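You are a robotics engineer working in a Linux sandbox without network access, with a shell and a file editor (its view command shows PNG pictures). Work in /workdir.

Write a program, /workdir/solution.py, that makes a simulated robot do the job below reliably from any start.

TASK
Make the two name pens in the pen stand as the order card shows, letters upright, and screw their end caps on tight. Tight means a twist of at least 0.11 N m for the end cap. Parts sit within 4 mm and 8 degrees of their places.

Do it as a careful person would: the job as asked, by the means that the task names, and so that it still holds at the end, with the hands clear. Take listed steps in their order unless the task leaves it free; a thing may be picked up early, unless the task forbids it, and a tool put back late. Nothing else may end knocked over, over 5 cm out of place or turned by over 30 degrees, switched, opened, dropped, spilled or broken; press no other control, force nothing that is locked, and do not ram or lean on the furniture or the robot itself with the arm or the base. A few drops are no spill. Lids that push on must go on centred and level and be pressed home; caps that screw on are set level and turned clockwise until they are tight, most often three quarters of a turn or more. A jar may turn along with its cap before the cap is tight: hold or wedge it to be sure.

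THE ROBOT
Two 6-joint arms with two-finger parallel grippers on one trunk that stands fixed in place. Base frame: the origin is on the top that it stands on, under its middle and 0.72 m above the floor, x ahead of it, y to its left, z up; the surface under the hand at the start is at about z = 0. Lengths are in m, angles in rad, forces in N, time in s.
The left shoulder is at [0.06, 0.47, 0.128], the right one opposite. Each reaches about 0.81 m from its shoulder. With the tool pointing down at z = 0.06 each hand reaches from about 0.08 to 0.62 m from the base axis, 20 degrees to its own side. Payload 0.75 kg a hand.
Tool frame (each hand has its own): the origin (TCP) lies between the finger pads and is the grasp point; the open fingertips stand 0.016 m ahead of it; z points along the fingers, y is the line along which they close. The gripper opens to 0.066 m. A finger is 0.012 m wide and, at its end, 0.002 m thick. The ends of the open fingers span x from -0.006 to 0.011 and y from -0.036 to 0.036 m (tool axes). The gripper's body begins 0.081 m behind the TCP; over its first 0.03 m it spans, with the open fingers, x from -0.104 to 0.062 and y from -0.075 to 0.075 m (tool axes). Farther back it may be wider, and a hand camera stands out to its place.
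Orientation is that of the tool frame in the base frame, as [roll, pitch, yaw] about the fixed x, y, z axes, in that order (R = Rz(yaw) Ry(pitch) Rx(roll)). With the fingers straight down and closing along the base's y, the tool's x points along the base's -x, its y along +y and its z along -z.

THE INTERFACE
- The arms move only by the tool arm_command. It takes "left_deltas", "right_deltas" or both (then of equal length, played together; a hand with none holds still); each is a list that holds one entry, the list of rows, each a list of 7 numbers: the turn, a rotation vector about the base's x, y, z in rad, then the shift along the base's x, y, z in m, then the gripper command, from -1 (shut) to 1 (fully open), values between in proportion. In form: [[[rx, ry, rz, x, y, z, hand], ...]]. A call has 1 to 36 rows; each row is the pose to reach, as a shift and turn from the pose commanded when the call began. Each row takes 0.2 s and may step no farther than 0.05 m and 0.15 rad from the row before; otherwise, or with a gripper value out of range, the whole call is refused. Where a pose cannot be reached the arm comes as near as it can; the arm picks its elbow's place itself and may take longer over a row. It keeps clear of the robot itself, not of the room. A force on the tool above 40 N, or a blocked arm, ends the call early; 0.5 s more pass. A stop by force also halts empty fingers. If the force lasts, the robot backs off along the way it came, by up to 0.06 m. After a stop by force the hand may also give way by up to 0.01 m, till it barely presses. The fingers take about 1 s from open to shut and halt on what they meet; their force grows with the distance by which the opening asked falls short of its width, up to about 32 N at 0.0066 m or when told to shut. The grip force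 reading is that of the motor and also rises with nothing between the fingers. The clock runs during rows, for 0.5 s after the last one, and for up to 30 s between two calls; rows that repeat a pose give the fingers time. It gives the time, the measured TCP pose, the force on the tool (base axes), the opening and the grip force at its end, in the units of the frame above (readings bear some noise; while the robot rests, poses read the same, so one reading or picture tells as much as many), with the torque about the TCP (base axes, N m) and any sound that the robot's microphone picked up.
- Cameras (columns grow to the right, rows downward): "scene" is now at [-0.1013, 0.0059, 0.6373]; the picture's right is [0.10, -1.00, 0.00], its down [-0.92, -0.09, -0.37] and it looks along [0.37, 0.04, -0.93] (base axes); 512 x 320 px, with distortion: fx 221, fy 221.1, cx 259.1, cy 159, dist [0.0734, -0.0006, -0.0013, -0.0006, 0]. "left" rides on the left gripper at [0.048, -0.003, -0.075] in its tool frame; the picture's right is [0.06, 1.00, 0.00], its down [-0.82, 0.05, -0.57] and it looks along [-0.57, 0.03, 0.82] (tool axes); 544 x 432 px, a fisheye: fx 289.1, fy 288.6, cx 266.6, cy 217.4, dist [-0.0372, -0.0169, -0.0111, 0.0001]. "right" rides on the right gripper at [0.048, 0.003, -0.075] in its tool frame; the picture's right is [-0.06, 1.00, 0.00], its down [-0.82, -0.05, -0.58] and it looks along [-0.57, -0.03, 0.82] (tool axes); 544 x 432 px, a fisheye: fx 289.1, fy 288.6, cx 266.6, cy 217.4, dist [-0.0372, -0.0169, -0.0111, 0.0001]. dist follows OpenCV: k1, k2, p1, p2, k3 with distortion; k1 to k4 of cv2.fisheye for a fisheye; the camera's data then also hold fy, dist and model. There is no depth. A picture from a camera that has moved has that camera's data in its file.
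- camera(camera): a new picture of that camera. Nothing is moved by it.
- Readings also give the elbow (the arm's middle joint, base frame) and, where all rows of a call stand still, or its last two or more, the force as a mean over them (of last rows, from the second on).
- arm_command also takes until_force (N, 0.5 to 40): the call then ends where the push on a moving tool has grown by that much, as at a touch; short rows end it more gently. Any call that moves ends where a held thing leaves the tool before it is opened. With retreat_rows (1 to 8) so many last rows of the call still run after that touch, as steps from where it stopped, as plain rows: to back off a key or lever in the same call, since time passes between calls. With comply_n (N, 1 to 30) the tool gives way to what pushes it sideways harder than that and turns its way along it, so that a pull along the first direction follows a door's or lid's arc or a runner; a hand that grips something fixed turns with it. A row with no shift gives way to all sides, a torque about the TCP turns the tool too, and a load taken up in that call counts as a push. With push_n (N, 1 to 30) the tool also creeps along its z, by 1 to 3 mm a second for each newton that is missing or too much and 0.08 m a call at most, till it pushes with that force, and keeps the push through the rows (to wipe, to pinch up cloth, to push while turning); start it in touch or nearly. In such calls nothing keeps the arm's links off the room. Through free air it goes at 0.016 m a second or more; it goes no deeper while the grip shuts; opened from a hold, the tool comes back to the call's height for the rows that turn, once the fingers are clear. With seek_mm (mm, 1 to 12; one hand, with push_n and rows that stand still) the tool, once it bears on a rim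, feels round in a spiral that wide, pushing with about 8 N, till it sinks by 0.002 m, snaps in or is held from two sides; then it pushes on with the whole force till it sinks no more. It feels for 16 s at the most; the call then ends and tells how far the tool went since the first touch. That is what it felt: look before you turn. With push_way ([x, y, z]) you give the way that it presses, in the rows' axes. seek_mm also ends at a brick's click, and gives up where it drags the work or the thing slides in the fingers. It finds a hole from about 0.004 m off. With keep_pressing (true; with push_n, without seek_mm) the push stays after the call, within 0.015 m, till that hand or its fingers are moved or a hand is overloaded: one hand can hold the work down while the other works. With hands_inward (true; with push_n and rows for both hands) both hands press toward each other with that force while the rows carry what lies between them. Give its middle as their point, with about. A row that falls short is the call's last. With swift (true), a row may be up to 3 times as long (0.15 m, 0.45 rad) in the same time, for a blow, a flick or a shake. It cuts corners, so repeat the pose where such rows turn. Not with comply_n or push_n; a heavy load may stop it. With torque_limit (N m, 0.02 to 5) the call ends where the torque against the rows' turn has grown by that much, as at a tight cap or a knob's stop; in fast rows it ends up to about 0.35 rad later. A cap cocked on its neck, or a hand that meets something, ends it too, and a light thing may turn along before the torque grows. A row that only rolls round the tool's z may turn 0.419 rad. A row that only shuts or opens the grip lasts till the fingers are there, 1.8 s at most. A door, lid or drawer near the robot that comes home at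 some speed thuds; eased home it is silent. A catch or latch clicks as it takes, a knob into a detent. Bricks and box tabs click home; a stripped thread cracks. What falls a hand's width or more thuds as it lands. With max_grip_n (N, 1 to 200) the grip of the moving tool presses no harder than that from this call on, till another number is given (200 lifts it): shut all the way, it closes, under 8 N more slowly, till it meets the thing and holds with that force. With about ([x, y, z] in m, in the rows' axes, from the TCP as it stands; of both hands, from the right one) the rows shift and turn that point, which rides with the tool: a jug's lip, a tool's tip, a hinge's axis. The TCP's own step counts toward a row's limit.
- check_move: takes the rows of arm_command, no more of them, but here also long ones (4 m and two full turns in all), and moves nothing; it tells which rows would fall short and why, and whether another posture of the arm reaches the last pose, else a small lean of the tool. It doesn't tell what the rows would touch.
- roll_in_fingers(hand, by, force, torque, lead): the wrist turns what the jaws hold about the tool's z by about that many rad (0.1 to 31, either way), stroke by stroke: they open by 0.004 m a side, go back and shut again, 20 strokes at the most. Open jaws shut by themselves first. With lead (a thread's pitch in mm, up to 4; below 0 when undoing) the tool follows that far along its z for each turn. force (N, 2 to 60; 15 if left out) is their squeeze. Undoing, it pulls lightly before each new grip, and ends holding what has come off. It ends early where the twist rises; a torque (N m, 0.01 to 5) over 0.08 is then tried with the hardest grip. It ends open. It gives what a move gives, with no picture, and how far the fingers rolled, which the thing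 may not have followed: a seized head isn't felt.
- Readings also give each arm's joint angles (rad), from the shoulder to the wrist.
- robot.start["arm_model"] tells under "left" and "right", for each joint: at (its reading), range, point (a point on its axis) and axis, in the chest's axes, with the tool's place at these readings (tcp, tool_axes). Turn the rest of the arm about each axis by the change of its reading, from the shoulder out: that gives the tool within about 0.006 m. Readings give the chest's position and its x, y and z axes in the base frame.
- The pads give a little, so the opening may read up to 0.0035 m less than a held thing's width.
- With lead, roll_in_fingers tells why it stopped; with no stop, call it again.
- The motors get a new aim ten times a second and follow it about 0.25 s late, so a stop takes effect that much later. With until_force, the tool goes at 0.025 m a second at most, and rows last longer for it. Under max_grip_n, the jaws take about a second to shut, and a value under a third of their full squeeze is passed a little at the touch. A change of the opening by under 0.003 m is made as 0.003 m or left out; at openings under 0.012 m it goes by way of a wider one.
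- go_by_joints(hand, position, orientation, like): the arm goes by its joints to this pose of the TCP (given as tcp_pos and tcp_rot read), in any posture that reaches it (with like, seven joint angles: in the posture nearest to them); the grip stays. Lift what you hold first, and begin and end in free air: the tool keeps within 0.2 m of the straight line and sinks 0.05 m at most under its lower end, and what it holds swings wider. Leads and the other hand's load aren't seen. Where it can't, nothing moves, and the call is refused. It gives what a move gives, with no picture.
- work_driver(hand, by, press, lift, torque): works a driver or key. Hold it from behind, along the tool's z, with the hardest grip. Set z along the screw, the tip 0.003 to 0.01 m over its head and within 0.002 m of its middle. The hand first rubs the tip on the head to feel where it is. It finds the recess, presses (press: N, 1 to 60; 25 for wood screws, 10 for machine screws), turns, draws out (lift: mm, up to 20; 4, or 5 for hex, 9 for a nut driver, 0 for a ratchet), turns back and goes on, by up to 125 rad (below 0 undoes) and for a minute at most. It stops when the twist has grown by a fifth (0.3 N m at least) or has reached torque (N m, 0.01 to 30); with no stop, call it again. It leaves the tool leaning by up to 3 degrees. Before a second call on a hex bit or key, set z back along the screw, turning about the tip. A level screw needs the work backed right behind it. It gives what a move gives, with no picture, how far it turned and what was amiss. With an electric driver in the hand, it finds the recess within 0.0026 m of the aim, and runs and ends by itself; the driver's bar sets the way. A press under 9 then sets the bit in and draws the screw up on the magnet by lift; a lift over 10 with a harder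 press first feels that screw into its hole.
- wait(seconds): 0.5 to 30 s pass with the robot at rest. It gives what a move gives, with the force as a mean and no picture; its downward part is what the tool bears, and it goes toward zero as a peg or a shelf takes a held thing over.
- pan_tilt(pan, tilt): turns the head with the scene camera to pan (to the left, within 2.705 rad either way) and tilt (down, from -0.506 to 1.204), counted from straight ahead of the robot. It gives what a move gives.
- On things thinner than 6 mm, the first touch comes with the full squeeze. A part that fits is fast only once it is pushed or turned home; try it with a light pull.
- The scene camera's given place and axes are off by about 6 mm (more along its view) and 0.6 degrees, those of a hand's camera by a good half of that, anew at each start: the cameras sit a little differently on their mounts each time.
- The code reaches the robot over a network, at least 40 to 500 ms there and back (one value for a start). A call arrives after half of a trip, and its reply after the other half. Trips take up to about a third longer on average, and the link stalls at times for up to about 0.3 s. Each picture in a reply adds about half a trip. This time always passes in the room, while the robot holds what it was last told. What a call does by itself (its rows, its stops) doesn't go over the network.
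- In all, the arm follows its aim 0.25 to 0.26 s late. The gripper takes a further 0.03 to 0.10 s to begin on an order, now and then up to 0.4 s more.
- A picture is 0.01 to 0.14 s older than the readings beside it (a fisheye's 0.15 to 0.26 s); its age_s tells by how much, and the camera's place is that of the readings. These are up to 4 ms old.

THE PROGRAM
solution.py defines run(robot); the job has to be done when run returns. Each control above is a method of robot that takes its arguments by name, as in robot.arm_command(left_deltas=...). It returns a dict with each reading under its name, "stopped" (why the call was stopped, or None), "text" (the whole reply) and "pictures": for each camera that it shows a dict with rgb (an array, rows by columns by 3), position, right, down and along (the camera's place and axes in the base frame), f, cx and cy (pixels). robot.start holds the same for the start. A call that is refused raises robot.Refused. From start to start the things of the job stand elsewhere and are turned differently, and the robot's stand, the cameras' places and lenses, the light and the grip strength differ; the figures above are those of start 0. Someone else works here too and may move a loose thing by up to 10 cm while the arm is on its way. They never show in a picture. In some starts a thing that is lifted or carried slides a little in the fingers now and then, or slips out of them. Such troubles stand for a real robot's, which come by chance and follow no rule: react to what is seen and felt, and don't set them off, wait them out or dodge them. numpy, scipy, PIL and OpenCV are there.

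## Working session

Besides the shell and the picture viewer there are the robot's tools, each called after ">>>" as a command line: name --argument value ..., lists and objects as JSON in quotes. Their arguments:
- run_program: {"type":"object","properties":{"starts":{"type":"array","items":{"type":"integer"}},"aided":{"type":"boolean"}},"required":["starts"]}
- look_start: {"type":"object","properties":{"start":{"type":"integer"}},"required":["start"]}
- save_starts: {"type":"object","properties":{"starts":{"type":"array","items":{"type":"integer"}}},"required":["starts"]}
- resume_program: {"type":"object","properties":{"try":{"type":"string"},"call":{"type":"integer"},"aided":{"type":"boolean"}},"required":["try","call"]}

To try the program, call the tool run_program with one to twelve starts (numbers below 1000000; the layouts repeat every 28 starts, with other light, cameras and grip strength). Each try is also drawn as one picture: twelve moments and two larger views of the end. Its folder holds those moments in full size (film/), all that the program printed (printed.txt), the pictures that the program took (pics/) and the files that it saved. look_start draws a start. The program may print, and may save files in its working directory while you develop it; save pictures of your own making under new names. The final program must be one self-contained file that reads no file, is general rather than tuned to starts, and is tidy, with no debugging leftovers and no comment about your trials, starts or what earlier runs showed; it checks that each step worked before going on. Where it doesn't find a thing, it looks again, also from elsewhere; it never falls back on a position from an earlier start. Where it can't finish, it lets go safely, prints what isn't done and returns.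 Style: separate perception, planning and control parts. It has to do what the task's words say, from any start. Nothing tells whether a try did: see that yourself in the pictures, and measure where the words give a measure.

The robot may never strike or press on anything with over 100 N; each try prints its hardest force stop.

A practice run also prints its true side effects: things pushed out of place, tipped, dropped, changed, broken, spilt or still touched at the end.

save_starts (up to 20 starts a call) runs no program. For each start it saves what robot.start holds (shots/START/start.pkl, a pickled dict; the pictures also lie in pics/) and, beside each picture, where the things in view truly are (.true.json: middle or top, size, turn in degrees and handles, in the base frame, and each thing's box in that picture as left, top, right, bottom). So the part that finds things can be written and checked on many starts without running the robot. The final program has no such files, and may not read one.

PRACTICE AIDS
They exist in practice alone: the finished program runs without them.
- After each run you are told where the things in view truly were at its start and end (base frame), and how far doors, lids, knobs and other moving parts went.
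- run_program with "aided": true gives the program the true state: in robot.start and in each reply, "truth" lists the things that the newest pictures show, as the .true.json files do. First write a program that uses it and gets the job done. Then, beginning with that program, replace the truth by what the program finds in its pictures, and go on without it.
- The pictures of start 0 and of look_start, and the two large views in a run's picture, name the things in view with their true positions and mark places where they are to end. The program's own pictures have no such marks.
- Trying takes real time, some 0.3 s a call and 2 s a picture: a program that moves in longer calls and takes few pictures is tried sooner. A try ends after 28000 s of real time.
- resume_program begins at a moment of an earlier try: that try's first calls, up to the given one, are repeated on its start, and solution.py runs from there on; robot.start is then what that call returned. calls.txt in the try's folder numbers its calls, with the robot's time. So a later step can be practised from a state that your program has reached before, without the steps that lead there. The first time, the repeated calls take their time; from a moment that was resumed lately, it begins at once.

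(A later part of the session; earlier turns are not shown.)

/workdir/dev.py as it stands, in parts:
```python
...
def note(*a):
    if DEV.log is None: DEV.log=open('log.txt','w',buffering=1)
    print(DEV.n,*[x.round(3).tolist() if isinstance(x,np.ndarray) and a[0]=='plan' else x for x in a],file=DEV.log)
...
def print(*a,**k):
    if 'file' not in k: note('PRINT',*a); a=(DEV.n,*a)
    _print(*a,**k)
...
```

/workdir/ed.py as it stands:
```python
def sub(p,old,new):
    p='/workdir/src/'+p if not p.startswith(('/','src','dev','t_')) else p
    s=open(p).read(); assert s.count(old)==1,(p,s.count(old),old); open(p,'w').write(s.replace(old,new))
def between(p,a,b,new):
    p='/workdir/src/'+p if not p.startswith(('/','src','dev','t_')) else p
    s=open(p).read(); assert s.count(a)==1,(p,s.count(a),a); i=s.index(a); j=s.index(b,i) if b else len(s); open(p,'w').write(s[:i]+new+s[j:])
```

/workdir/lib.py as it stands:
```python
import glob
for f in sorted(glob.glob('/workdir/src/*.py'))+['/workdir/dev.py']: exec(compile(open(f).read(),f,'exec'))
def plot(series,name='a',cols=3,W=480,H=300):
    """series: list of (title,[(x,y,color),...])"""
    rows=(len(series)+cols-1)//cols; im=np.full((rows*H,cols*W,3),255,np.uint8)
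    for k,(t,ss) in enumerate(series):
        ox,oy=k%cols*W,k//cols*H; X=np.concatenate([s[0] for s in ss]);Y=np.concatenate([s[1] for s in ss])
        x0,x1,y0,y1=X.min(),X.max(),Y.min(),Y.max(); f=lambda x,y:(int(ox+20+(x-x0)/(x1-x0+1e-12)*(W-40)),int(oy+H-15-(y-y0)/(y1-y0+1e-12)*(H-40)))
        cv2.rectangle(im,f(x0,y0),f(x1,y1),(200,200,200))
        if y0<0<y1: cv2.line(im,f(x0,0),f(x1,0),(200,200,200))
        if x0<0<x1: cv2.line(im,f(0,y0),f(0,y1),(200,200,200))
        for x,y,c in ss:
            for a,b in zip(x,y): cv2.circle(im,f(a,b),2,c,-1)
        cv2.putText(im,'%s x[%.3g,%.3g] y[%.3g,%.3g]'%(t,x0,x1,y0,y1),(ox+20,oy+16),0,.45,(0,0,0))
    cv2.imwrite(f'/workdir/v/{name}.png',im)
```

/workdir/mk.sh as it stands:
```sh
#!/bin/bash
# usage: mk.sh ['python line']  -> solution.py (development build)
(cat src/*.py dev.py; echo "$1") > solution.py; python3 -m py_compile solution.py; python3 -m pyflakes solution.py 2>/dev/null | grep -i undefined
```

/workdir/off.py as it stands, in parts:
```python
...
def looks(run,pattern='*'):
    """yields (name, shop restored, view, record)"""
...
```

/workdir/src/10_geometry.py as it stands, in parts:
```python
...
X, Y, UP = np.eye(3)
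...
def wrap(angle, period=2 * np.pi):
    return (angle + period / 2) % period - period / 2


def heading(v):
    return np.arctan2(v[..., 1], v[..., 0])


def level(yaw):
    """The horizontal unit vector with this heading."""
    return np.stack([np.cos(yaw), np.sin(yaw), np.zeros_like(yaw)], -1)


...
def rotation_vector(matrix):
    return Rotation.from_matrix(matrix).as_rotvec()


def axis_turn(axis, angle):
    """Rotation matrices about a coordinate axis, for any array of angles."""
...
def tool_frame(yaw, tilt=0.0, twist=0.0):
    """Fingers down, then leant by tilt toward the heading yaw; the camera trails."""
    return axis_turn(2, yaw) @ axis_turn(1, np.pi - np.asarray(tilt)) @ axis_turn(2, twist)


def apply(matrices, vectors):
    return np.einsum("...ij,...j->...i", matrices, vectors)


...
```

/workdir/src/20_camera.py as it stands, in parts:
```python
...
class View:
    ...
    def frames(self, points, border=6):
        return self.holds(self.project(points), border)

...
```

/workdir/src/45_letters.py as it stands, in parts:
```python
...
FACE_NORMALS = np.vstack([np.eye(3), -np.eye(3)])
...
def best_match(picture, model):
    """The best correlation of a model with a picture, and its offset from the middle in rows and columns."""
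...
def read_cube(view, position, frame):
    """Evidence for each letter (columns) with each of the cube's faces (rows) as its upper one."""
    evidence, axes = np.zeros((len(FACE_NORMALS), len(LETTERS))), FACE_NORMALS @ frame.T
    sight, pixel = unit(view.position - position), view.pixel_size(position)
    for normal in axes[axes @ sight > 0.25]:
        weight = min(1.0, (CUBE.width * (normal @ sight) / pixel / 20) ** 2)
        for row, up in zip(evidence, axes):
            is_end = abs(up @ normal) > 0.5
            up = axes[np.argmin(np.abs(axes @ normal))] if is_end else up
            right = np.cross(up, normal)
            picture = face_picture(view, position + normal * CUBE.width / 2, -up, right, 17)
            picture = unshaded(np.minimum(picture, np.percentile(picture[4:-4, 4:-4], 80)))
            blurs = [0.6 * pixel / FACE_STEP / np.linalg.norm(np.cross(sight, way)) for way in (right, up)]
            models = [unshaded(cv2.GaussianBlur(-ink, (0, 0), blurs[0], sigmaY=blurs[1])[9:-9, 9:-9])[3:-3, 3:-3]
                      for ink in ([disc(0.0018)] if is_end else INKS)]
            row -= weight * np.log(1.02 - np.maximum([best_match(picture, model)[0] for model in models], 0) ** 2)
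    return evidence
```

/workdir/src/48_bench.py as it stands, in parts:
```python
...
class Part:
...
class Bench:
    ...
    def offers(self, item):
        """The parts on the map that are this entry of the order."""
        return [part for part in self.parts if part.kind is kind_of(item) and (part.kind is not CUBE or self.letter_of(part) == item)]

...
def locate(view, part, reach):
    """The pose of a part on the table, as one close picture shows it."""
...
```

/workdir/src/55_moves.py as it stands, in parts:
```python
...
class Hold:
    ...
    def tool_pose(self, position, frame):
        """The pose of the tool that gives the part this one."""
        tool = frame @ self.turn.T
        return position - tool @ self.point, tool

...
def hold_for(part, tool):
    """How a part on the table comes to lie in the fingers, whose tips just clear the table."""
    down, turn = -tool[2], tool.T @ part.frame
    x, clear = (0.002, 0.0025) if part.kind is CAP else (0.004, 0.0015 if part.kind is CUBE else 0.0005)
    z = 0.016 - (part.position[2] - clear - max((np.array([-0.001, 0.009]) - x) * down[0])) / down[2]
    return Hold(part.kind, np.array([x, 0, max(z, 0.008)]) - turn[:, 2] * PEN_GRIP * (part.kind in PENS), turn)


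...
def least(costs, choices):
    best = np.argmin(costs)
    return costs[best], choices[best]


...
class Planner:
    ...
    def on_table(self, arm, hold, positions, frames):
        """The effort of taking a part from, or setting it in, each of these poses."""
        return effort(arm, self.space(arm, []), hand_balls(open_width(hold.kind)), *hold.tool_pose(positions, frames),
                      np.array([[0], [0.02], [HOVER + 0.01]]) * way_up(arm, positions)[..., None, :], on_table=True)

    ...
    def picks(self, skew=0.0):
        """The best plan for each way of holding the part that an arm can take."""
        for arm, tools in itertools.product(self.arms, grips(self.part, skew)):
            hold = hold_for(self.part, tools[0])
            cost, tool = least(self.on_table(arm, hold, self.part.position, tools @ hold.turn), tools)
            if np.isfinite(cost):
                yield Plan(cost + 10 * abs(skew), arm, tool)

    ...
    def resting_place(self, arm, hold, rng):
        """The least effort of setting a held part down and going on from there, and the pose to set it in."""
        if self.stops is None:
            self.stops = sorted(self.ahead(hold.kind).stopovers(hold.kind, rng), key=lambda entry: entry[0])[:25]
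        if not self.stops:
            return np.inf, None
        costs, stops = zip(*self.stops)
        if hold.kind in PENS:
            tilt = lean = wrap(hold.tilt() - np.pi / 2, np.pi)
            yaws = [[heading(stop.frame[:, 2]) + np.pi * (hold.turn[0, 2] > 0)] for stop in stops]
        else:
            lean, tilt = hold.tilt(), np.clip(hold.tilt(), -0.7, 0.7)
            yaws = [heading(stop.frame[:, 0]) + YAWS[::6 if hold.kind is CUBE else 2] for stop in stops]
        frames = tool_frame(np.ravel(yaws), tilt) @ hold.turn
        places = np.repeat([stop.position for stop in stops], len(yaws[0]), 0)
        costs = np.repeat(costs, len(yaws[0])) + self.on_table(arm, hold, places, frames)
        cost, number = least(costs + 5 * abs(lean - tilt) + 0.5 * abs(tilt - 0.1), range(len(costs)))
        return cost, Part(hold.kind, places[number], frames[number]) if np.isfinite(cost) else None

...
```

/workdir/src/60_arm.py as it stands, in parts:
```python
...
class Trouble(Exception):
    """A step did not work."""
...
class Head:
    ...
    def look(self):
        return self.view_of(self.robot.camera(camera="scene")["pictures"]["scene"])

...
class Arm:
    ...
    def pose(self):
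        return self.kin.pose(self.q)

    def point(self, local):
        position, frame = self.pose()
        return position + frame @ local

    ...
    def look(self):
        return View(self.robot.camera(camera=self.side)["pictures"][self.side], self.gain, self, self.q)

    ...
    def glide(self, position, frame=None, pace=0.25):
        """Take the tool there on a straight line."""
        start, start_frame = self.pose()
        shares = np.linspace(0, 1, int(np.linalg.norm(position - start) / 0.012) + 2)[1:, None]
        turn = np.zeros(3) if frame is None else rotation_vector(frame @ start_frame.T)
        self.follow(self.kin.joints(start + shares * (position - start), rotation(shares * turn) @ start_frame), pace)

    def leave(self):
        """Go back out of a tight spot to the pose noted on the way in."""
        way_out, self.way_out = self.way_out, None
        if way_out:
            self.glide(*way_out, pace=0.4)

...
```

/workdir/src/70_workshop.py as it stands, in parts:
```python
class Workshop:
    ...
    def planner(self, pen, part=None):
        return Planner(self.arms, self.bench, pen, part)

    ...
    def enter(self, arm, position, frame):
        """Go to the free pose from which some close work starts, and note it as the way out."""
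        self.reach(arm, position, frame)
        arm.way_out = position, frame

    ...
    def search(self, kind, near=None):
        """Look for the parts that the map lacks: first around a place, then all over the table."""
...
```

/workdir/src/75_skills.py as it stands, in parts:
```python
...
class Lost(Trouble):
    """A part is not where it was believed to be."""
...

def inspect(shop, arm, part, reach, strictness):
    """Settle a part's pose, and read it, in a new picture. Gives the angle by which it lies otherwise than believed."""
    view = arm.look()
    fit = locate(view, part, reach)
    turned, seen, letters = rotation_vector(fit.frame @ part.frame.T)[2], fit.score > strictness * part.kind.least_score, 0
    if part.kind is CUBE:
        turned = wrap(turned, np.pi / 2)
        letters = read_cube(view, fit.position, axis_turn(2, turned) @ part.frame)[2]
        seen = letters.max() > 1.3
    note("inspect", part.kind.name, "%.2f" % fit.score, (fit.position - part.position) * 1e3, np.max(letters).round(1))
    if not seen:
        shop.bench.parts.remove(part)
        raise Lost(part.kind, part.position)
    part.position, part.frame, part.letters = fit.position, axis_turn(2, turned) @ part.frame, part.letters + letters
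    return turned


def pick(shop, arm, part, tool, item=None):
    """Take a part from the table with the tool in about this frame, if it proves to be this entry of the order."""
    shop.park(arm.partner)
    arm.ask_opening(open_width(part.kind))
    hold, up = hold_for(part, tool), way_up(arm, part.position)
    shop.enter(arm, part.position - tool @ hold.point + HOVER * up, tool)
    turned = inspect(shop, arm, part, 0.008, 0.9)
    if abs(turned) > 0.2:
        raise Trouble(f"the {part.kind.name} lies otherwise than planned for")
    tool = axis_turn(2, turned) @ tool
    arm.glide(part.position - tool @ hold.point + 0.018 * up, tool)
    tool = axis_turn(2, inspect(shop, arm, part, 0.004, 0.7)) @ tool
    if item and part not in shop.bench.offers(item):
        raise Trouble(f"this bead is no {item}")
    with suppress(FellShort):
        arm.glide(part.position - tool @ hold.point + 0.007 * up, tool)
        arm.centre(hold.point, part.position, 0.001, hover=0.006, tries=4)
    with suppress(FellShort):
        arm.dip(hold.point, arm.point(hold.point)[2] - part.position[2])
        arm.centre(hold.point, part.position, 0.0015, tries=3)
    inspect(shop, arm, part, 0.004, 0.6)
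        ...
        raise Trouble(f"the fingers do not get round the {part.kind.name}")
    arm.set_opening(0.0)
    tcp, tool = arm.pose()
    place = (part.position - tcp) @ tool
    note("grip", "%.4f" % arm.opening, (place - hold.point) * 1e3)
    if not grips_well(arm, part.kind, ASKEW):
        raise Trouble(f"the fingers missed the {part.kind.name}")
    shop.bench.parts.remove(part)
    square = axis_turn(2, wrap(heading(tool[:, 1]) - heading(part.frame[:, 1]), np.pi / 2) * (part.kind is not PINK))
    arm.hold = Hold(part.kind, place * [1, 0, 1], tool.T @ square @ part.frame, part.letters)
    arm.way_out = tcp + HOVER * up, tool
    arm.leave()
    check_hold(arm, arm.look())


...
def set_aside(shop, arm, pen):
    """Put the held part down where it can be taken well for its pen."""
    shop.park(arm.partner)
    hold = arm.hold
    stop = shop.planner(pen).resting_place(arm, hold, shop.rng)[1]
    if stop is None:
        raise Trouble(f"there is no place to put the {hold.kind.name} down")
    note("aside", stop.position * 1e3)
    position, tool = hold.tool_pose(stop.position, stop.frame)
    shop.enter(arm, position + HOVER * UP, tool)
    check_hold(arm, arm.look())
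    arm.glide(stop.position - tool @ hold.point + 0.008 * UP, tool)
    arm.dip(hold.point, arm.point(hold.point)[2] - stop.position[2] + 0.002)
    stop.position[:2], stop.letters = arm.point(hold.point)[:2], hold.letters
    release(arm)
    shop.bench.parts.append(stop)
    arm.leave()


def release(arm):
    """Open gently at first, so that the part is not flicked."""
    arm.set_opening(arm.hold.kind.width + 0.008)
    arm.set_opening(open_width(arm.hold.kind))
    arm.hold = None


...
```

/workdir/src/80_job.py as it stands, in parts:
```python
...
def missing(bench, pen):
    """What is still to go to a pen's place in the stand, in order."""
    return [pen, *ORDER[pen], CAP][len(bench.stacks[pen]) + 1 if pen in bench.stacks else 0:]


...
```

```bash
cd /workdir && cp -r src old/src_056 && python3 - <<'E'
from ed import *
sub('10_geometry.py','''def apply(matrices, vectors):''','''def square_heading(frame):
    """The heading, but for quarter turns, of a frame that has one axis upright."""
    return np.angle(((frame[0] + 1j * frame[1]) ** 4).sum()) / 4


def settled(frame):
    """The frame after the least turn that sets one of its axes upright."""
    axis = frame[:, np.argmax(np.abs(frame[2]))]
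    return Rotation.align_vectors([UP], [axis * np.sign(axis[2])])[0].as_matrix() @ frame


def apply(matrices, vectors):''')
sub('45_letters.py','''            row -= weight * np.log(1.02 - np.maximum([best_match(picture, model)[0] for model in models], 0) ** 2)
    return evidence
''','''            row -= weight * np.log(1.02 - np.maximum([best_match(picture, model)[0] for model in models], 0) ** 2)
    return evidence


def orient_cube(view, position, frame):
    """The cube's frame, turned over only if the picture clearly speaks for that, and the evidence for each letter."""
    evidence = read_cube(view, position, frame)
    row = np.argmax(evidence.max(1) + 0.25 * (FACE_NORMALS @ UP == 1))
    up, ahead = FACE_NORMALS[row], np.roll(FACE_NORMALS[row], 1)
    return frame @ np.column_stack([ahead, np.cross(up, ahead), up]), evidence[row]
''')
between('75_skills.py','def inspect(','def pick(','''def inspect(shop, arm, part, reach, strictness):
    """Settle a part's pose, and read it, in a new picture. Gives the turn by which it lies otherwise than believed."""
    view = arm.look()
    fit = locate(view, part, reach)
    frame = axis_turn(2, wrap(square_heading(fit.frame) - square_heading(part.frame), np.pi / 2)) @ part.frame
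    seen, letters = fit.score > strictness * part.kind.least_score, 0
    if part.kind is CUBE:
        frame, letters = orient_cube(view, fit.position, frame)
        seen = letters.max() > 1.3
    note("inspect", part.kind.name, "%.2f" % fit.score, (fit.position - part.position) * 1e3, np.max(letters).round(1), frame[:, 2])
    if not seen:
        shop.bench.parts.remove(part)
        raise Lost(part.kind, part.position)
    turn = frame @ part.frame.T
    part.position, part.frame, part.letters = fit.position, frame, letters + part.letters * (turn[2, 2] > 0.5)
    return turn


''')
sub('75_skills.py','''    turned = inspect(shop, arm, part, 0.008, 0.9)
    if abs(turned) > 0.2:
        raise Trouble(f"the {part.kind.name} lies otherwise than planned for")
    tool = axis_turn(2, turned) @ tool
    arm.glide(part.position - tool @ hold.point + 0.018 * up, tool)
    tool = axis_turn(2, inspect(shop, arm, part, 0.004, 0.7)) @ tool
''','''    tool = inspect(shop, arm, part, 0.008, 0.9) @ tool
    arm.glide(part.position - tool @ hold.point + 0.018 * up, tool)
    tool = inspect(shop, arm, part, 0.004, 0.7) @ tool
''')
E
grep -n "turned\|def inspect" src/*.py; ls runs | tail -15; grep -h inspect runs/056*/log.txt | head -5; cat off.py | head -60
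```

```text
src/25_parts.py:20:def turned_shape(profile, sides=24):
src/25_parts.py:27:    return turned_shape([(np.sqrt(radius ** 2 - z ** 2), z) for z in np.linspace(-height / 2, height / 2, 11)])
src/25_parts.py:48:BARREL = turned_shape([(5.9, -32), (5.9, 32)])
src/25_parts.py:49:CAP_TOP = turned_shape([(5.1, 6.6), (2.8, 7.1)])    # the only clear outline on a cap, which mirrors its surroundings
src/25_parts.py:57:CAP = Kind("end cap", 0.014, 0.014, turned_shape([(6.7, -7), (6.7, 3), (6.1, 5), (4.8, 6.4), (2.8, 7)]),
src/35_room.py:7:HOLE = turned_shape([(6.8, 0)])
src/45_letters.py:97:    """The cube's frame, turned over only if the picture clearly speaks for that, and the evidence for each letter."""
src/48_closeups.py:5:BARREL_END = turned_shape([(6.05, 0), (6.05, 26)])
src/48_closeups.py:62:    return turned_shape([(0.6, 0), (1.2, -0.6), (1.5, -1.5), (1.5, -1000 * length)])
src/75_skills.py:29:def inspect(shop, arm, part, reach, strictness):
053_start33
054_start36
055_start36
056_start42
056_start43
056_start44
056_start45
056_start46
056_start47
056_start48
056_start49
056_start50
056_start51
056_start52
056_start54
86 inspect teal pen 0.54 [0.4 1.6 0. ] 0
88 inspect teal pen 0.53 [0.2 0.5 0. ] 0
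92 inspect teal pen 0.54 [ 0.  -0.3  0. ] 0
120 inspect letter bead 0.91 [-0.4 -0.2  0. ] 4.4
122 inspect letter bead 0.87 [ 0.  -0.4  0. ] 3.9
from lib import *
from lib import _Workshop
import json
def truth(s):
    seen={}
    for c in ['scene','left','right']:
        for t in json.load(open(f'/workdir/shots/{s%28}/pics/000_{c}.true.json'))['things']: seen[(t['name'],tuple(t['centre']))]=t
    return list(seen.values())
NAMES={'letter bead':CUBE,'pink round bead':PINK,'yellow round bead':YELLOW,'end cap':CAP,'teal pen':TEAL,'purple pen':PURPLE}
class Dummy:
    def __init__(s,start): s.start=start
def load(run):
    start,calls=pickle.load(open(f'/workdir/runs/{run}/calls.pkl','rb'))
    w=_Workshop(Dummy(start)); views=[]; scenes=[w.first_view]
    for name,k,r in calls:
        if name=='camera':
            c=k['camera']
            if c=='scene': scenes.append(w.head.view_of(r['pictures'][c]))
            else:
                a=w.arms[SIDES.index(c)]; views.append((a,r['pictures'][c]))
        else:
            for a in w.arms: a.take_readings(r)
    return w,scenes,[a.view_of(p) for a,p in views],calls
def sheet(ims,cols,name='a'):
    H=max(i.shape[0] for i in ims);W=max(i.shape[1] for i in ims); rows=(len(ims)+cols-1)//cols
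    o=np.zeros((rows*H,cols*W,3),np.float32)
    for k,im in enumerate(ims): o[k//cols*H:k//cols*H+im.shape[0],k%cols*W:k%cols*W+im.shape[1]]=im if im.ndim==3 else im[...,None]
    save('/workdir/v/'+name,o)
def calibrated(run):
    w,scenes,views,calls=load(run); e,h=pickle.load(open(f'/workdir/runs/{run}/cal.pkl','rb'))
    for a,x in zip(w.arms,e): a.kin.set_errors(x)
    w.head.errors=h
    for v in views+scenes: v.update()
    w.bench.card,w.bench.holes=find_card(scenes[1]),find_stand(scenes[1])
    return w,scenes,views,calls
_W={}
def looks(run,pattern='*'):
    """yields (name, shop restored, view, record)"""
    d=glob.glob(f'/workdir/runs/{run}*')[0]
    if d not in _W: _W[d]=_Workshop(Dummy(pickle.load(open(d+'/start.pkl','rb'))))
    w=_W[d]
    for f in sorted(glob.glob(f'{d}/looks/{pattern}.pkl')):
        r=pickle.load(open(f,'rb')); restore(w,r['state']); p=dict(r['picture']); p['rgb']=cv2.imdecode(p['rgb'],1)
        a=None if r['camera']=='scene' else w.arms[SIDES.index(r['camera'])]
        yield os.path.basename(f)[:-4],w,View(p,a.gain,a,a.q) if a else w.head.view_of(p),r
def crop(v,p,half=.02,n=200,fits=(),text=None,up=UP):
    d=unit(p-v.position); r=unit(np.cross(d,up)); dn=np.cross(d,r); u=np.linspace(-half,half,n); im=np.ascontiguousarray(v.sample(grid(p,dn,r,u,u)))
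    for k,(sh,f) in enumerate(fits):
        P,_=outline(v,f.position+sh@f.frame.T,36)
        for x in P:
            x=v.position+(x-v.position)*((p-v.position)@d)/((x-v.position)@d)-p; cv2.circle(im,(int(round((x@r/half+1)*(n-1)/2)),int(round((x@dn/half+1)*(n-1)/2))),1,[(255,0,0),(0,0,255)][k%2],-1)
    if text: cv2.putText(im,text,(2,12),0,.42,(255,255,0))
    return im
```

```bash
cd /workdir && python3 - <<'E'
from ed import *
sub('75_skills.py','''(turn[2, 2] > 0.5)
    return turn
''','''(turn[2, 2] > 0.5)
    if np.linalg.norm(rotation_vector(turn)) > 0.25:
        raise Trouble(f"the {part.kind.name} lies otherwise than planned for")
    return turn
''')
sub('75_skills.py','''wrap(heading(tool[:, 1]) - heading(part.frame[:, 1]), np.pi / 2)''','''wrap(heading(tool[:, 1]) - square_heading(part.frame), np.pi / 2)''')
sub('55_moves.py','''Part(hold.kind, places[number], frames[number]) if''','''Part(hold.kind, places[number], frames[number]) if''')
sub('75_skills.py','''    stop.position[:2], stop.letters = arm.point(hold.point)[:2], hold.letters
''','''    stop.position[:2], stop.frame, stop.letters = arm.point(hold.point)[:2], settled(stop.frame), hold.letters
''')
E
cat lib.py | head; ./mk.sh ''; cat > t_flip.py <<'E'
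from off import *
import sys
R=[]
for d in sorted(glob.glob('runs/056*'))[int(sys.argv[1])::2]:
    run=os.path.basename(d)
    for name,w,v,r in looks(run,'*inspect*'):
        a=v.arm; tcp=a.pose()[0]
        part=min(w.bench.parts,key=lambda p:np.linalg.norm((p.position-tcp)[:2]))
        if part.kind is not CUBE: continue
        fit=locate(v,part,0.008 if tcp[2]>0.04 else 0.004)
        ang=wrap(square_heading(fit.frame)-square_heading(part.frame),np.pi/2)
        ev=read_cube(v,fit.position,axis_turn(2,ang)@part.frame).max(1)
        R.append((abs(ang),np.delete(ev,2).max()-ev[2],ev[2],tcp[2]))
        if R[-1][0]>.12 or R[-1][1]>.05: print(run,name,np.round(R[-1],3).tolist())
R=np.array(R); print(len(R),R.max(0).round(3).tolist(),R.min(0).round(3).tolist())
E
(python3 t_flip.py 0 & python3 t_flip.py 1; wait)
```

```text
import glob
for f in sorted(glob.glob('/workdir/src/*.py'))+['/workdir/dev.py']: exec(compile(open(f).read(),f,'exec'))
def plot(series,name='a',cols=3,W=480,H=300):
    """series: list of (title,[(x,y,color),...])"""
    rows=(len(series)+cols-1)//cols; im=np.full((rows*H,cols*W,3),255,np.uint8)
    for k,(t,ss) in enumerate(series):
        ox,oy=k%cols*W,k//cols*H; X=np.concatenate([s[0] for s in ss]);Y=np.concatenate([s[1] for s in ss])
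        x0,x1,y0,y1=X.min(),X.max(),Y.min(),Y.max(); f=lambda x,y:(int(ox+20+(x-x0)/(x1-x0+1e-12)*(W-40)),int(oy+H-15-(y-y0)/(y1-y0+1e-12)*(H-40)))
        cv2.rectangle(im,f(x0,y0),f(x1,y1),(200,200,200))
        if y0<0<y1: cv2.line(im,f(x0,0),f(x1,0),(200,200,200))
0 056_start52 0231_inspect_left [0.576, 0.149, -0.034, 0.059]
0 184 [0.576, 0.149, 5.147, 0.064] [0.0, -1.797, -0.034, 0.018]
0 056_start54 0191_inspect_left [0.364, 0.078, 0.043, 0.059]
0 187 [0.364, 0.078, 5.06, 0.062] [0.0, -1.938, 0.043, 0.016]
```

```bash
cd /workdir && grep ===== runs/056_start46/log.txt | head -12; cat > x_tipover.txt <<'E'
_adv2=advance; TIP=[1]
def advance(shop,pen):
    if TIP:
        TIP.pop(); item=missing(shop.bench,pen)[0]; part=shop.bench.offers(item)[0]
        for k in range(TURNS):
            pl=shop.planner(pen,part); best=[]
            for plan in pl.picks():
                h=hold_for(part,plan.tool)
                for tilt in (-.7,.7):
                    fr=tool_frame(YAWS,tilt)@h.turn
                    if abs(fr[0][2,2]-[0,-1][k])<[.35,.1][k]:
                        c,f=least(pl.on_table(plan.arm,h,part.position,fr),fr); best.append((c+plan.cost,plan,f))
            c,plan,f=min(best,key=lambda b:b[0]); arm=plan.arm; pos=part.position.copy(); pick(shop,arm,part,plan.tool); hold=arm.hold
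            p,tool=hold.tool_pose(pos,f); shop.enter(arm,p+HOVER*UP,tool); arm.glide(p+0.008*UP,tool); arm.dip(hold.point,arm.point(hold.point)[2]-pos[2]+.002); release(arm); arm.leave()
            part=Part(CUBE,pos,settled(f),hold.letters); shop.bench.parts.append(part); note('TIPPED',part.frame[:,2])
        shop.bench.parts.remove(part); shop.search(CUBE,pos); note('FOUND',shop.bench.parts[-1].position*1e3,pos*1e3,shop.bench.parts[-1].letters)
    return _adv2(shop,pen)
E
```

```text
84 ===== room purple pen 17 t 152
84 ===== purple pen purple pen t 152
121 ===== purple pen yellow bead t 221
182 ===== purple pen letter bead T t 304
214 ===== purple pen letter bead O t 344
248 ===== purple pen letter bead O t 388
301 ===== purple pen letter bead S t 461
335 ===== purple pen yellow bead t 507
474 ===== purple pen yellow bead t 680
514 ===== purple pen end cap t 732
625 ===== teal pen teal pen t 899
733 ===== teal pen letter bead E t 1034
```

```bash
cd /workdir && ./mk.sh "RESUME=('056_start46',182);LIMIT=1;TURNS=1
$(cat x_tipover.txt)"
```

```text
(no output)
```

>>> resume_program --try "056_start46" --call 182

```text
start 46: the program ran to its end; ended at 376 s after 39 calls; force stops 0; side effects: none; picture: runs/057_start46/film.png
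truly, at the start (base frame, m): teal pen middle [0.308, -0.385, 0.006], turned -172.0 degrees; letter bead middle [0.395, -0.043, 0.008], turned 110.0 degrees; letter bead middle [0.278, 0.146, 0.008], turned 88.0 degrees; letter bead middle [0.225, 0.109, 0.008], turned -167.0 degrees; letter bead middle [0.431, 0.222, 0.008], turned 108.0 degrees; letter bead middle [0.431, 0.07, 0.008], turned 70.0 degrees; letter bead middle [0.355, 0.244, 0.008], turned -53.0 degrees; pink round bead middle [0.249, -0.557, 0.007], turned -147.0 degrees; purple pen middle [0.405, -0.353, 0.006], turned -148.0 degrees; yellow round bead middle [0.101, -0.083, 0.011], turned 23.0 degrees; letter bead middle [0.322, 0.112, 0.008], turned 127.0 degrees; letter bead middle [0.137, 0.31, 0.008], turned -168.0 degrees; letter bead middle [0.178, 0.086, 0.008], turned -155.0 degrees; letter bead middle [0.364, 0.006, 0.008], turned -86.0 degrees; yellow round bead middle [0.291, -0.242, 0.011], turned 143.0 degrees; end cap middle [0.199, -0.154, 0.007], turned -85.0 degrees
truly, at the end (base frame, m): letter bead middle [0.395, -0.043, 0.008], turned 110.0 degrees; letter bead middle [0.278, 0.146, 0.008], turned 88.0 degrees; letter bead middle [0.225, 0.109, 0.008], turned -167.0 degrees; letter bead middle [0.431, 0.222, 0.008], turned 108.0 degrees; letter bead middle [0.431, 0.07, 0.008], turned 70.0 degrees; letter bead middle [0.355, 0.244, 0.008], turned -53.0 degrees; pink round bead middle [0.249, -0.557, 0.007], turned -147.0 degrees; purple pen middle [0.271, -0.147, 0.099], turned -75.0 degrees; letter bead middle [0.321, 0.114, 0.008], turned -59.0 degrees; letter bead middle [0.137, 0.31, 0.008], turned -168.0 degrees; letter bead middle [0.178, 0.086, 0.008], turned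 -155.0 degrees; letter bead middle [0.364, 0.006, 0.008], turned -86.0 degrees; order card middle [0.572, 0.04, 0.133], turned -89.0 degrees; succulent middle [0.67, 0.48, 0.053], turned -90.0 degrees
220 Trouble with the purple pen: the letter bead lies otherwise than planned for
221 calls 221 t 375.6 real 48
```

```bash
cd /workdir && tail -12 runs/057_start46/log.txt; ./mk.sh "RESUME=('056_start46',182);LIMIT=3;TURNS=1
$(cat x_tipover.txt)"
```

```text
189 inspect letter bead 0.94 [-0.1 -0.1  0. ] 2.2 [0. 0. 1.]
195 inspect letter bead 0.95 [-0.1 -0.   0. ] 2.3 [0. 0. 1.]
196 grip 0.0140 [-0.6  0.1  1.1]
198 hold 0.67 [-0.2  0.4 -0.1] -0.10
206 TIPPED [ 0.9  0.5 -0. ]
215 FOUND [316.  115.4   7.5] [316.9 114.1   7.5] [0.4 0.4 0.4 0.4 0.3 0.3 0.3]
215 ===== purple pen letter bead T t 362
215 plan letter bead T right 1.6 [0.316, 0.115, 0.007] True
220 inspect letter bead 0.70 [-0.1  0.5  0. ] 2.0 [0.9 0.5 0. ]
220 PRINT Trouble with the purple pen: the letter bead lies otherwise than planned for
221 ===== purple pen letter bead T t 376
221 PRINT calls 221 t 375.6 real 48
```

>>> resume_program --try "056_start46" --call 182

```text
start 46: the program ran to its end; ended at 517 s after 135 calls; force stops 0; side effects: none; picture: runs/058_start46/film.png
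truly, at the start (base frame, m): teal pen middle [0.308, -0.385, 0.006], turned -172.0 degrees; letter bead middle [0.395, -0.043, 0.008], turned 110.0 degrees; letter bead middle [0.278, 0.146, 0.008], turned 88.0 degrees; letter bead middle [0.225, 0.109, 0.008], turned -167.0 degrees; letter bead middle [0.431, 0.222, 0.008], turned 108.0 degrees; letter bead middle [0.431, 0.07, 0.008], turned 70.0 degrees; letter bead middle [0.355, 0.244, 0.008], turned -53.0 degrees; pink round bead middle [0.249, -0.557, 0.007], turned -147.0 degrees; purple pen middle [0.405, -0.353, 0.006], turned -148.0 degrees; yellow round bead middle [0.101, -0.083, 0.011], turned 23.0 degrees; letter bead middle [0.322, 0.112, 0.008], turned 127.0 degrees; letter bead middle [0.137, 0.31, 0.008], turned -168.0 degrees; letter bead middle [0.178, 0.086, 0.008], turned -155.0 degrees; letter bead middle [0.364, 0.006, 0.008], turned -86.0 degrees; yellow round bead middle [0.291, -0.242, 0.011], turned 143.0 degrees; end cap middle [0.199, -0.154, 0.007], turned -85.0 degrees
truly, at the end (base frame, m): teal pen middle [0.308, -0.385, 0.006], turned -172.0 degrees; letter bead middle [0.395, -0.043, 0.008], turned 110.0 degrees; letter bead middle [0.278, 0.146, 0.008], turned 88.0 degrees; letter bead middle [0.225, 0.109, 0.008], turned -167.0 degrees; letter bead middle [0.431, 0.222, 0.008], turned 108.0 degrees; letter bead middle [0.431, 0.07, 0.008], turned 70.0 degrees; letter bead middle [0.355, 0.244, 0.008], turned -53.0 degrees; pink round bead middle [0.249, -0.557, 0.007], turned -147.0 degrees; purple pen middle [0.272, -0.147, 0.099], turned -76.0 degrees; yellow round bead middle [0.273, -0.147, 0.095], turned -111.0 degrees; letter bead middle [0.273, -0.147, 0.113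], turned -3.0 degrees; letter bead middle [0.137, 0.31, 0.008], turned -168.0 degrees; letter bead middle [0.273, -0.148, 0.128], turned -90.0 degrees; letter bead middle [0.364, 0.006, 0.008], turned -86.0 degrees; yellow round bead middle [0.291, -0.242, 0.011], turned 143.0 degrees; end cap middle [0.199, -0.154, 0.007], turned -85.0 degrees
219 Trouble with the purple pen: the letter bead lies otherwise than planned for
317 calls 317 t 516.4 real 154
```

```bash
cd /workdir && sed -n '/TIPPED/,$p' runs/058_start46/log.txt | grep -v "over\|low\|dip\|tip " | head -40; ./mk.sh "RESUME=('056_start46',248);LIMIT=3;TURNS=2
$(cat x_tipover.txt)"
```

```text
205 TIPPED [ 0.9  0.5 -0. ]
214 FOUND [316.9 114.4   7.5] [316.9 114.1   7.5] [0.5 0.4 0.4 0.4 0.3 0.3 0.2]
214 ===== purple pen letter bead T t 360
214 plan letter bead T right 1.6 [0.317, 0.114, 0.007] True
219 inspect letter bead 0.72 [0.1 0.7 0. ] 2.1 [0.9 0.5 0. ]
219 PRINT Trouble with the purple pen: the letter bead lies otherwise than planned for
220 ===== purple pen letter bead T t 374
220 plan letter bead T left 4.0 [0.317, 0.115, 0.007] False
225 inspect letter bead 0.85 [-0.3 -0.4  0. ] 4.5 [0.9 0.5 0. ]
227 inspect letter bead 0.85 [-0.3 -0.8  0. ] 4.3 [0.9 0.5 0. ]
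233 inspect letter bead 0.70 [-0.6  0.   0. ] 4.0 [0.9 0.5 0. ]
234 grip 0.0140 [-0.1  0.4  0.8]
236 hold 0.52 [-0.2  0.1 -0.1] -0.16
236 aside [120.  -20.    7.5]
239 hold 0.71 [0.  0.2 0. ] -0.22
244 plan letter bead T right 1.0 [0.118, -0.019, 0.008] True
249 inspect letter bead 0.86 [0.1 1.  0. ] 4.6 [0. 0. 1.]
251 inspect letter bead 0.75 [-0.4 -0.4  0. ] 4.4 [0. 0. 1.]
257 inspect letter bead 0.73 [-0.   0.1  0. ] 4.0 [0. 0. 1.]
258 grip 0.0140 [ 0.1 -0.   0.2]
260 hold 0.64 [-0.1  0.2 -0. ] -0.29
266 hold 0.62 [0.7 0.1 0.4] -0.23
281 stack 0.79 0.79 [ 2.  -2.7  0. ] [ 0.5 -0.1  0. ]
281 ===== purple pen letter bead O t 470
281 plan letter bead O right 1.1 [0.173, 0.088, 0.008] True
284 inspect letter bead 0.87 [-0.   0.2  0. ] 4.1 [0. 0. 1.]
286 inspect letter bead 0.79 [ 0.1 -0.   0. ] 4.0 [0. 0. 1.]
292 inspect letter bead 0.72 [ 0.5 -0.1  0. ] 3.8 [0. 0. 1.]
293 grip 0.0138 [ 0.4 -0.9  1. ]
295 hold 0.70 [-0.4  0.2 -0.2] -0.38
301 hold 0.66 [-0.6 -0.3 -0.3] -0.28
317 stack 0.81 0.78 [ 2.9 -3.8  0. ] [ 0.2 -0.5  0. ]
317 ===== purple pen letter bead O t 516
317 PRINT calls 317 t 516.4 real 154
```

>>> resume_program --try "056_start46" --call 248

```text
start 46: the program ran to its end; ended at 422 s after 21 calls; force stops 0; side effects: none; picture: runs/059_start46/film.png
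truly, at the start (base frame, m): teal pen middle [0.308, -0.385, 0.006], turned -172.0 degrees; letter bead middle [0.395, -0.043, 0.008], turned 110.0 degrees; letter bead middle [0.278, 0.146, 0.008], turned 88.0 degrees; letter bead middle [0.225, 0.109, 0.008], turned -167.0 degrees; letter bead middle [0.431, 0.222, 0.008], turned 108.0 degrees; letter bead middle [0.431, 0.07, 0.008], turned 70.0 degrees; letter bead middle [0.355, 0.244, 0.008], turned -53.0 degrees; pink round bead middle [0.249, -0.557, 0.007], turned -147.0 degrees; purple pen middle [0.405, -0.353, 0.006], turned -148.0 degrees; yellow round bead middle [0.101, -0.083, 0.011], turned 23.0 degrees; letter bead middle [0.322, 0.112, 0.008], turned 127.0 degrees; letter bead middle [0.137, 0.31, 0.008], turned -168.0 degrees; letter bead middle [0.178, 0.086, 0.008], turned -155.0 degrees; letter bead middle [0.364, 0.006, 0.008], turned -86.0 degrees; yellow round bead middle [0.291, -0.242, 0.011], turned 143.0 degrees; end cap middle [0.199, -0.154, 0.007], turned -85.0 degrees
truly, at the end (base frame, m): teal pen middle [0.308, -0.385, 0.006], turned -172.0 degrees; letter bead middle [0.395, -0.043, 0.008], turned 110.0 degrees; letter bead middle [0.278, 0.146, 0.008], turned 88.0 degrees; letter bead middle [0.225, 0.109, 0.008], turned -167.0 degrees; letter bead middle [0.431, 0.222, 0.008], turned 108.0 degrees; letter bead middle [0.431, 0.07, 0.008], turned 70.0 degrees; letter bead middle [0.355, 0.244, 0.008], turned -53.0 degrees; pink round bead middle [0.249, -0.557, 0.007], turned -147.0 degrees; purple pen middle [0.272, -0.147, 0.099], turned -75.0 degrees; yellow round bead middle [0.271, -0.148, 0.095], turned -110.0 degrees; letter bead middle [0.272, -0.148, 0.113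], turned 177.0 degrees; letter bead middle [0.136, 0.314, 0.008], turned -31.0 degrees; letter bead middle [0.273, -0.148, 0.128], turned -88.0 degrees; letter bead middle [0.364, 0.006, 0.008], turned -86.0 degrees; yellow round bead middle [0.291, -0.242, 0.011], turned 143.0 degrees; end cap middle [0.199, -0.154, 0.007], turned -85.0 degrees
269 ssemble
    while pen not in bench.finished and persist(shop, pen, lambda: advance(shop, pen)):
  File "solution.py", line 2318, in persist
    step()
  File "solution.py", line 2333, in <lambda>
    while pen not in bench.finished and persist(shop, pen, lambda: advance(shop, pen)):
  File "solution.py", line 2441, in advance
    c,plan,f=min(best,key=lambda b:b[0]); arm=plan.arm; pos=part.position.copy(); pick(shop,arm,part,plan.tool); hold=arm.hold
ValueError: min() iterable argument is empty

269 calls 269 t 421.7 real 24
```

```bash
cd /workdir && sed -i 's/\[.35,.1\]\[k\]/[.35,.16][k]/' x_tipover.txt && ./mk.sh "RESUME=('056_start46',182);LIMIT=2;TURNS=2
$(cat x_tipover.txt)"
```

```text
(no output)
```

>>> resume_program --try "056_start46" --call 182

```text
start 46: the program ran to its end; ended at 504 s after 117 calls; force stops 0; side effects: none; picture: runs/060_start46/film.png
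truly, at the start (base frame, m): teal pen middle [0.308, -0.385, 0.006], turned -172.0 degrees; letter bead middle [0.395, -0.043, 0.008], turned 110.0 degrees; letter bead middle [0.278, 0.146, 0.008], turned 88.0 degrees; letter bead middle [0.225, 0.109, 0.008], turned -167.0 degrees; letter bead middle [0.431, 0.222, 0.008], turned 108.0 degrees; letter bead middle [0.431, 0.07, 0.008], turned 70.0 degrees; letter bead middle [0.355, 0.244, 0.008], turned -53.0 degrees; pink round bead middle [0.249, -0.557, 0.007], turned -147.0 degrees; purple pen middle [0.405, -0.353, 0.006], turned -148.0 degrees; yellow round bead middle [0.101, -0.083, 0.011], turned 23.0 degrees; letter bead middle [0.322, 0.112, 0.008], turned 127.0 degrees; letter bead middle [0.137, 0.31, 0.008], turned -168.0 degrees; letter bead middle [0.178, 0.086, 0.008], turned -155.0 degrees; letter bead middle [0.364, 0.006, 0.008], turned -86.0 degrees; yellow round bead middle [0.291, -0.242, 0.011], turned 143.0 degrees; end cap middle [0.199, -0.154, 0.007], turned -85.0 degrees
truly, at the end (base frame, m): teal pen middle [0.308, -0.385, 0.006], turned -172.0 degrees; letter bead middle [0.395, -0.043, 0.008], turned 110.0 degrees; letter bead middle [0.278, 0.146, 0.008], turned 88.0 degrees; letter bead middle [0.225, 0.109, 0.008], turned -167.0 degrees; letter bead middle [0.431, 0.222, 0.008], turned 108.0 degrees; letter bead middle [0.431, 0.07, 0.008], turned 70.0 degrees; letter bead middle [0.355, 0.244, 0.008], turned -53.0 degrees; pink round bead middle [0.249, -0.557, 0.007], turned -147.0 degrees; purple pen middle [0.271, -0.147, 0.099], turned -75.0 degrees; yellow round bead middle [0.271, -0.147, 0.095], turned -110.0 degrees; letter bead middle [0.145, -0.23, 0.008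], turned 171.0 degrees; letter bead middle [0.137, 0.31, 0.008], turned -168.0 degrees; letter bead middle [0.178, 0.086, 0.008], turned -155.0 degrees; letter bead middle [0.364, 0.006, 0.008], turned -86.0 degrees; yellow round bead middle [0.291, -0.242, 0.011], turned 143.0 degrees; end cap middle [0.199, -0.154, 0.007], turned -85.0 degrees
239 Trouble with the purple pen: the letter bead lies otherwise than planned for
288 Trouble with the purple pen: the letter bead is not where it was
299 calls 299 t 503.6 real 142
```

```bash
cd /workdir && sed -n '/TIPPED/,$p' runs/060_start46/log.txt | grep -v "over\|low\|dip\|tip " | head -60
```

```text
204 TIPPED [ 0.9  0.5 -0. ]
207 inspect letter bead 0.78 [-0.2  1.9  0. ] 1.9 [ 0.9  0.5 -0. ]
209 inspect letter bead 0.67 [-0.1  0.5  0. ] 1.6 [ 0.9  0.5 -0. ]
215 inspect letter bead 0.73 [ 0.1 -0.4  0. ] 1.7 [ 0.9  0.5 -0. ]
216 grip 0.0138 [-0.4 -0.6  0.5]
218 hold 0.61 [-0.2  0.4 -0.1] -0.07
225 TIPPED [-0. -0. -1.]
234 FOUND [321.7 118.2   7.5] [316.9 114.1   7.5] [5.1 5.1 5.  5.4 5.1 5.  5.5]
234 ===== purple pen letter bead T t 387
234 plan letter bead T right 1.6 [0.322, 0.118, 0.007] True
239 inspect letter bead 0.85 [-0.4  0.6  0. ] 4.2 [ 0.  0. -1.]
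239 PRINT Trouble with the purple pen: the letter bead lies otherwise than planned for
240 ===== purple pen letter bead T t 400
240 plan letter bead T left 11.8 [0.321, 0.119, 0.007] False
245 inspect letter bead 0.93 [ 0.2 -0.8  0. ] 4.5 [ 0.  0. -1.]
247 inspect letter bead 0.88 [-0.2 -0.2  0. ] 3.6 [ 0.  0. -1.]
251 inspect letter bead 0.82 [-0.4 -0.   0. ] 3.5 [ 0.  0. -1.]
252 grip 0.0140 [ 0.4 -0.6  0.5]
254 hold 0.53 [-0.2  0.2 -0.1] -0.22
254 aside [120.  -20.    7.5]
257 hold 0.72 [-0.1  0.3 -0. ] -0.22
262 plan letter bead T right 6.6 [0.118, -0.018, 0.008] False
267 inspect letter bead 0.69 [0.4 1.6 0. ] 1.8 [-0.9 -0.5 -0. ]
269 inspect letter bead 0.63 [-0.1 -0.4  0. ] 2.0 [-0.9 -0.5 -0. ]
274 inspect letter bead 0.62 [-0.1  0.3  0. ] 2.3 [-0.9 -0.5 -0. ]
275 grip 0.0138 [0.6 0.4 1.2]
277 hold 0.55 [-0.5 -0.  -0.3] -0.50
277 aside [ 140.  -240.     7.5]
280 hold 0.63 [-0.5  0.3 -0.2] -0.41
285 plan letter bead T right 1.0 [0.139, -0.242, 0.008] True
288 inspect letter bead 0.30 [1.2 3.6 0. ] 0.1 [-0. -0.  1.]
288 PRINT Trouble with the purple pen: the letter bead is not where it was
299 ===== purple pen letter bead T t 504
299 PRINT calls 299 t 503.6 real 142
```

```bash
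cd /workdir && grep -H "not where it was" runs/04[5-9]*/log.txt runs/05[0-6]*/log.txt | cut -c1-150; for s in 52 54; do grep -B4 -A3 "not where" runs/056_start$s/log.txt | cut -c1-140; done; ls runs/056_start52; cat runs/056_start52/printed.txt
```

```text
runs/049_start29/log.txt:309 PRINT Trouble with the teal pen: the letter bead is not where it was
runs/049_start29/log.txt:447 PRINT Trouble with the teal pen: the letter bead is not where it was
runs/049_start29/log.txt:595 PRINT Trouble with the teal pen: the letter bead is not where it was
runs/049_start29/log.txt:687 PRINT Trouble with the teal pen: the letter bead is not where it was
runs/049_start29/log.txt:725 PRINT Trouble with the teal pen: the letter bead is not where it was
runs/049_start31/log.txt:730 PRINT Trouble with the purple pen: the letter bead is not where it was
runs/049_start31/log.txt:771 PRINT Trouble with the purple pen: the letter bead is not where it was
runs/049_start31/log.txt:864 PRINT Trouble with the purple pen: the letter bead is not where it was
runs/049_start31/log.txt:903 PRINT Trouble with the purple pen: the letter bead is not where it was
runs/049_start31/log.txt:942 PRINT Trouble with the purple pen: the letter bead is not where it was
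runs/049_start31/log.txt:1006 PRINT Trouble with the purple pen: the letter bead is not where it was
runs/049_start53/log.txt:229 PRINT Trouble with the purple pen: the yellow bead is not where it was
runs/049_start53/log.txt:392 PRINT Trouble with the teal pen: the letter bead is not where it was
runs/049_start53/log.txt:444 PRINT Trouble with the teal pen: the letter bead is not where it was
runs/049_start53/log.txt:489 PRINT Trouble with the teal pen: the letter bead is not where it was
runs/049_start53/log.txt:504 PRINT Trouble with the teal pen: the letter bead is not where it was
runs/049_start53/log.txt:518 PRINT Trouble with the teal pen: the letter bead is not where it was
runs/049_start53/log.txt:531 PRINT Trouble with the teal pen: the letter bead is not where it was
runs/049_start53/log.txt:545 PRINT Trouble with the teal pen: the letter bead is not where it was
runs/049_start53/log.txt:558 PRINT Trouble with the teal pen: the letter bead is not where it was
runs/050_start34/log.txt:669 PRINT Trouble with the teal pen: the letter bead is not where it was
runs/050_start34/log.txt:697 PRINT Trouble with the teal pen: the letter bead is not where it was
runs/050_start34/log.txt:721 PRINT Trouble with the teal pen: the letter bead is not where it was
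runs/050_start34/log.txt:747 PRINT Trouble with the teal pen: the letter bead is not where it was
runs/050_start34/log.txt:773 PRINT Trouble with the teal pen: the letter bead is not where it was
runs/050_start34/log.txt:799 PRINT Trouble with the teal pen: the letter bead is not where it was
runs/050_start36/log.txt:141 PRINT Trouble with the teal pen: the letter bead is not where it was
runs/050_start38/log.txt:498 PRINT Trouble with the teal pen: the letter bead is not where it was
runs/050_start40/log.txt:747 PRINT Trouble with the purple pen: the end cap is not where it was
runs/050_start40/log.txt:763 PRINT Trouble with the purple pen: the end cap is not where it was
runs/050_start40/log.txt:777 PRINT Trouble with the purple pen: the end cap is not where it was
runs/050_start40/log.txt:790 PRINT Trouble with the purple pen: the end cap is not where it was
runs/050_start40/log.txt:803 PRINT Trouble with the purple pen: the end cap is not where it was
runs/050_start40/log.txt:816 PRINT Trouble with the purple pen: the end cap is not where it was
runs/050_start81/log.txt:92 PRINT Trouble with the purple pen: the purple pen is not where it was
runs/050_start81/log.txt:326 PRINT Trouble with the purple pen: the letter bead is not where it was
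runs/056_start52/log.txt:231 PRINT Trouble with the teal pen: the letter bead is not where it was
runs/056_start54/log.txt:191 PRINT Trouble with the purple pen: the letter bead is not where it was
228 stack 0.86 0.76 [ 0.1 -1.8  0. ] [-0.  -0.3  0. ]
228 ===== teal pen letter bead B t 399
228 plan letter bead B left 1.3 [0.406, 0.217, 0.008] True
231 inspect letter bead 0.40 [-8.   7.5  0. ] -0.0
231 PRINT Trouble with the teal pen: the letter bead is not where it was
242 ===== teal pen letter bead B t 434
242 plan letter bead B left 1.1 [0.413, 0.138, 0.007] True
245 inspect letter bead 0.91 [-0.1  0.9  0. ] 3.9
186 stack 0.81 0.83 [-0.8 -2.1  0. ] [ 0. -0.  0.]
186 ===== purple pen letter bead O t 293
186 plan letter bead O left 1.3 [0.401, 0.113, 0.008] True
191 inspect letter bead 0.57 [1.1 4.3 0. ] 0.0
191 PRINT Trouble with the purple pen: the letter bead is not where it was
201 ===== purple pen letter bead O t 317
201 plan letter bead O left 1.4 [0.222, 0.086, 0.008] True
204 inspect letter bead 0.88 [ 0.4 -0.4  0. ] 4.7
calls.txt
film
film.png
log.txt
looks
pics
plays.pkl
printed.txt
solution.py
start.pkl
state_128.pkl
state_160.pkl
state_196.pkl
state_228.pkl
state_242.pkl
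state_279.pkl
state_313.pkl
state_346.pkl
state_378.pkl
state_515.pkl
state_549.pkl
state_583.pkl
state_616.pkl
state_649.pkl
state_682.pkl
state_712.pkl
state_776.pkl
state_83.pkl
steps.txt
231 Trouble with the teal pen: the letter bead is not where it was
916 calls 916 t 1500.6 real 1826
```

```bash
cd /workdir && grep -B3 -A4 "pen is not where" runs/050_start81/log.txt | cut -c1-140; cat > t_moved.py <<'E'
from off import *
import sys
rng=np.random.default_rng(int(sys.argv[1])); R={}
for d in sorted(glob.glob('runs/056*'))[int(sys.argv[1])::2]:
    run=os.path.basename(d)
    for name,w,v,r in looks(run,'*inspect*'):
        a=v.arm; tcp=a.pose()[0]
        if tcp[2]<0.042: continue
        part=min(w.bench.parts,key=lambda p:np.linalg.norm((p.position-tcp)[:2]))
        if part.kind is CUBE: continue
        true=locate(v,part,0.008)
        if true.score<.9*part.kind.least_score: continue
        for k in range(10 if part.kind in PENS else 3):
            dist=rng.uniform(.01,.06); way=level(rng.uniform(-np.pi,np.pi))
            if part.kind in PENS and k%2: way=level(heading(part.frame[:,2])+rng.choice([0,np.pi])+rng.uniform(-.2,.2))
            p=Part(part.kind,true.position+dist*way,true.frame)
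            f=locate(v,p,0.008); err=np.linalg.norm(f.position-true.position)
            R.setdefault((part.kind.name[-3:] if part.kind in PENS else part.kind.name),[]).append((dist,f.score/part.kind.least_score,err,true.score/part.kind.least_score))
for k,x in R.items():
    x=np.array(x); bad=(x[:,1]>.9)&(x[:,2]>.003)
    print(k,len(x),'true min %.2f'%x[:,3].min(),'wrongly accepted',bad.sum(),[(int(a*1e3),round(b,2),int(c*1e3)) for a,b,c,_ in x[bad].tolist()])
E
(python3 t_moved.py 0 & python3 t_moved.py 1; wait)
```

```text
87 plan room for purple pen right 7.0 [0.228, -0.416, 0.006]
90 inspect purple pen 0.44 [-0.7  0.6  0. ] 0
92 inspect purple pen 0.35 [-0.1  0.6  0. ] 0
92 PRINT Trouble with the purple pen: the purple pen is not where it was
103 ===== room purple pen 17 t 212
103 plan room for letter bead right 3.5 [0.096, -0.02, 0.007]
106 inspect letter bead 0.95 [-0.2  0.2  0. ] 3.1
108 inspect letter bead 0.94 [ 0.3 -0.2  0. ] 3.4
0 pen 120 true min 1.26 wrongly accepted 22 [(17, 1.01, 15), (17, 0.95, 14), (22, 0.93, 23), (16, 1.01, 15), (17, 0.96, 20), (10, 1.17, 10), (16, 1.06, 15), (15, 0.94, 15), (14, 1.04, 14), (11, 1.1, 10), (11, 1.11, 10), (12, 1.1, 12), (20, 0.96, 19), (10, 1.39, 3), (12, 1.04, 13), (13, 1.16, 9), (18, 0.98, 17), (20, 0.93, 20), (18, 0.92, 20), (14, 1.12, 10), (16, 1.0, 19), (18, 0.9, 19)]
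0 pink bead 18 true min 1.38 wrongly accepted 0 []
0 end cap 48 true min 1.34 wrongly accepted 7 [(25, 1.02, 27), (37, 0.97, 41), (11, 0.92, 3), (35, 0.92, 26), (37, 0.97, 30), (37, 0.99, 46), (26, 1.16, 28)]
0 yellow bead 36 true min 1.56 wrongly accepted 0 []
0 pen 120 true min 1.22 wrongly accepted 21 [(12, 1.06, 8), (10, 1.05, 8), (11, 1.35, 3), (12, 0.93, 10), (12, 0.92, 13), (23, 0.92, 21), (12, 1.07, 10), (10, 1.0, 13), (10, 1.12, 9), (13, 1.05, 12), (16, 1.11, 12), (18, 1.13, 16), (19, 1.06, 19), (16, 0.93, 16), (10, 1.1, 8), (14, 1.06, 12), (10, 1.22, 3), (19, 0.94, 19), (19, 0.95, 21), (14, 1.1, 10), (19, 1.05, 16)]
0 pink bead 18 true min 1.36 wrongly accepted 0 []
0 end cap 51 true min 1.30 wrongly accepted 9 [(34, 1.01, 31), (21, 0.95, 27), (26, 1.08, 33), (29, 1.06, 28), (24, 1.03, 29), (33, 1.0, 29), (43, 1.02, 32), (25, 0.95, 25), (31, 0.94, 30)]
0 yellow bead 39 true min 1.72 wrongly accepted 0 []
```

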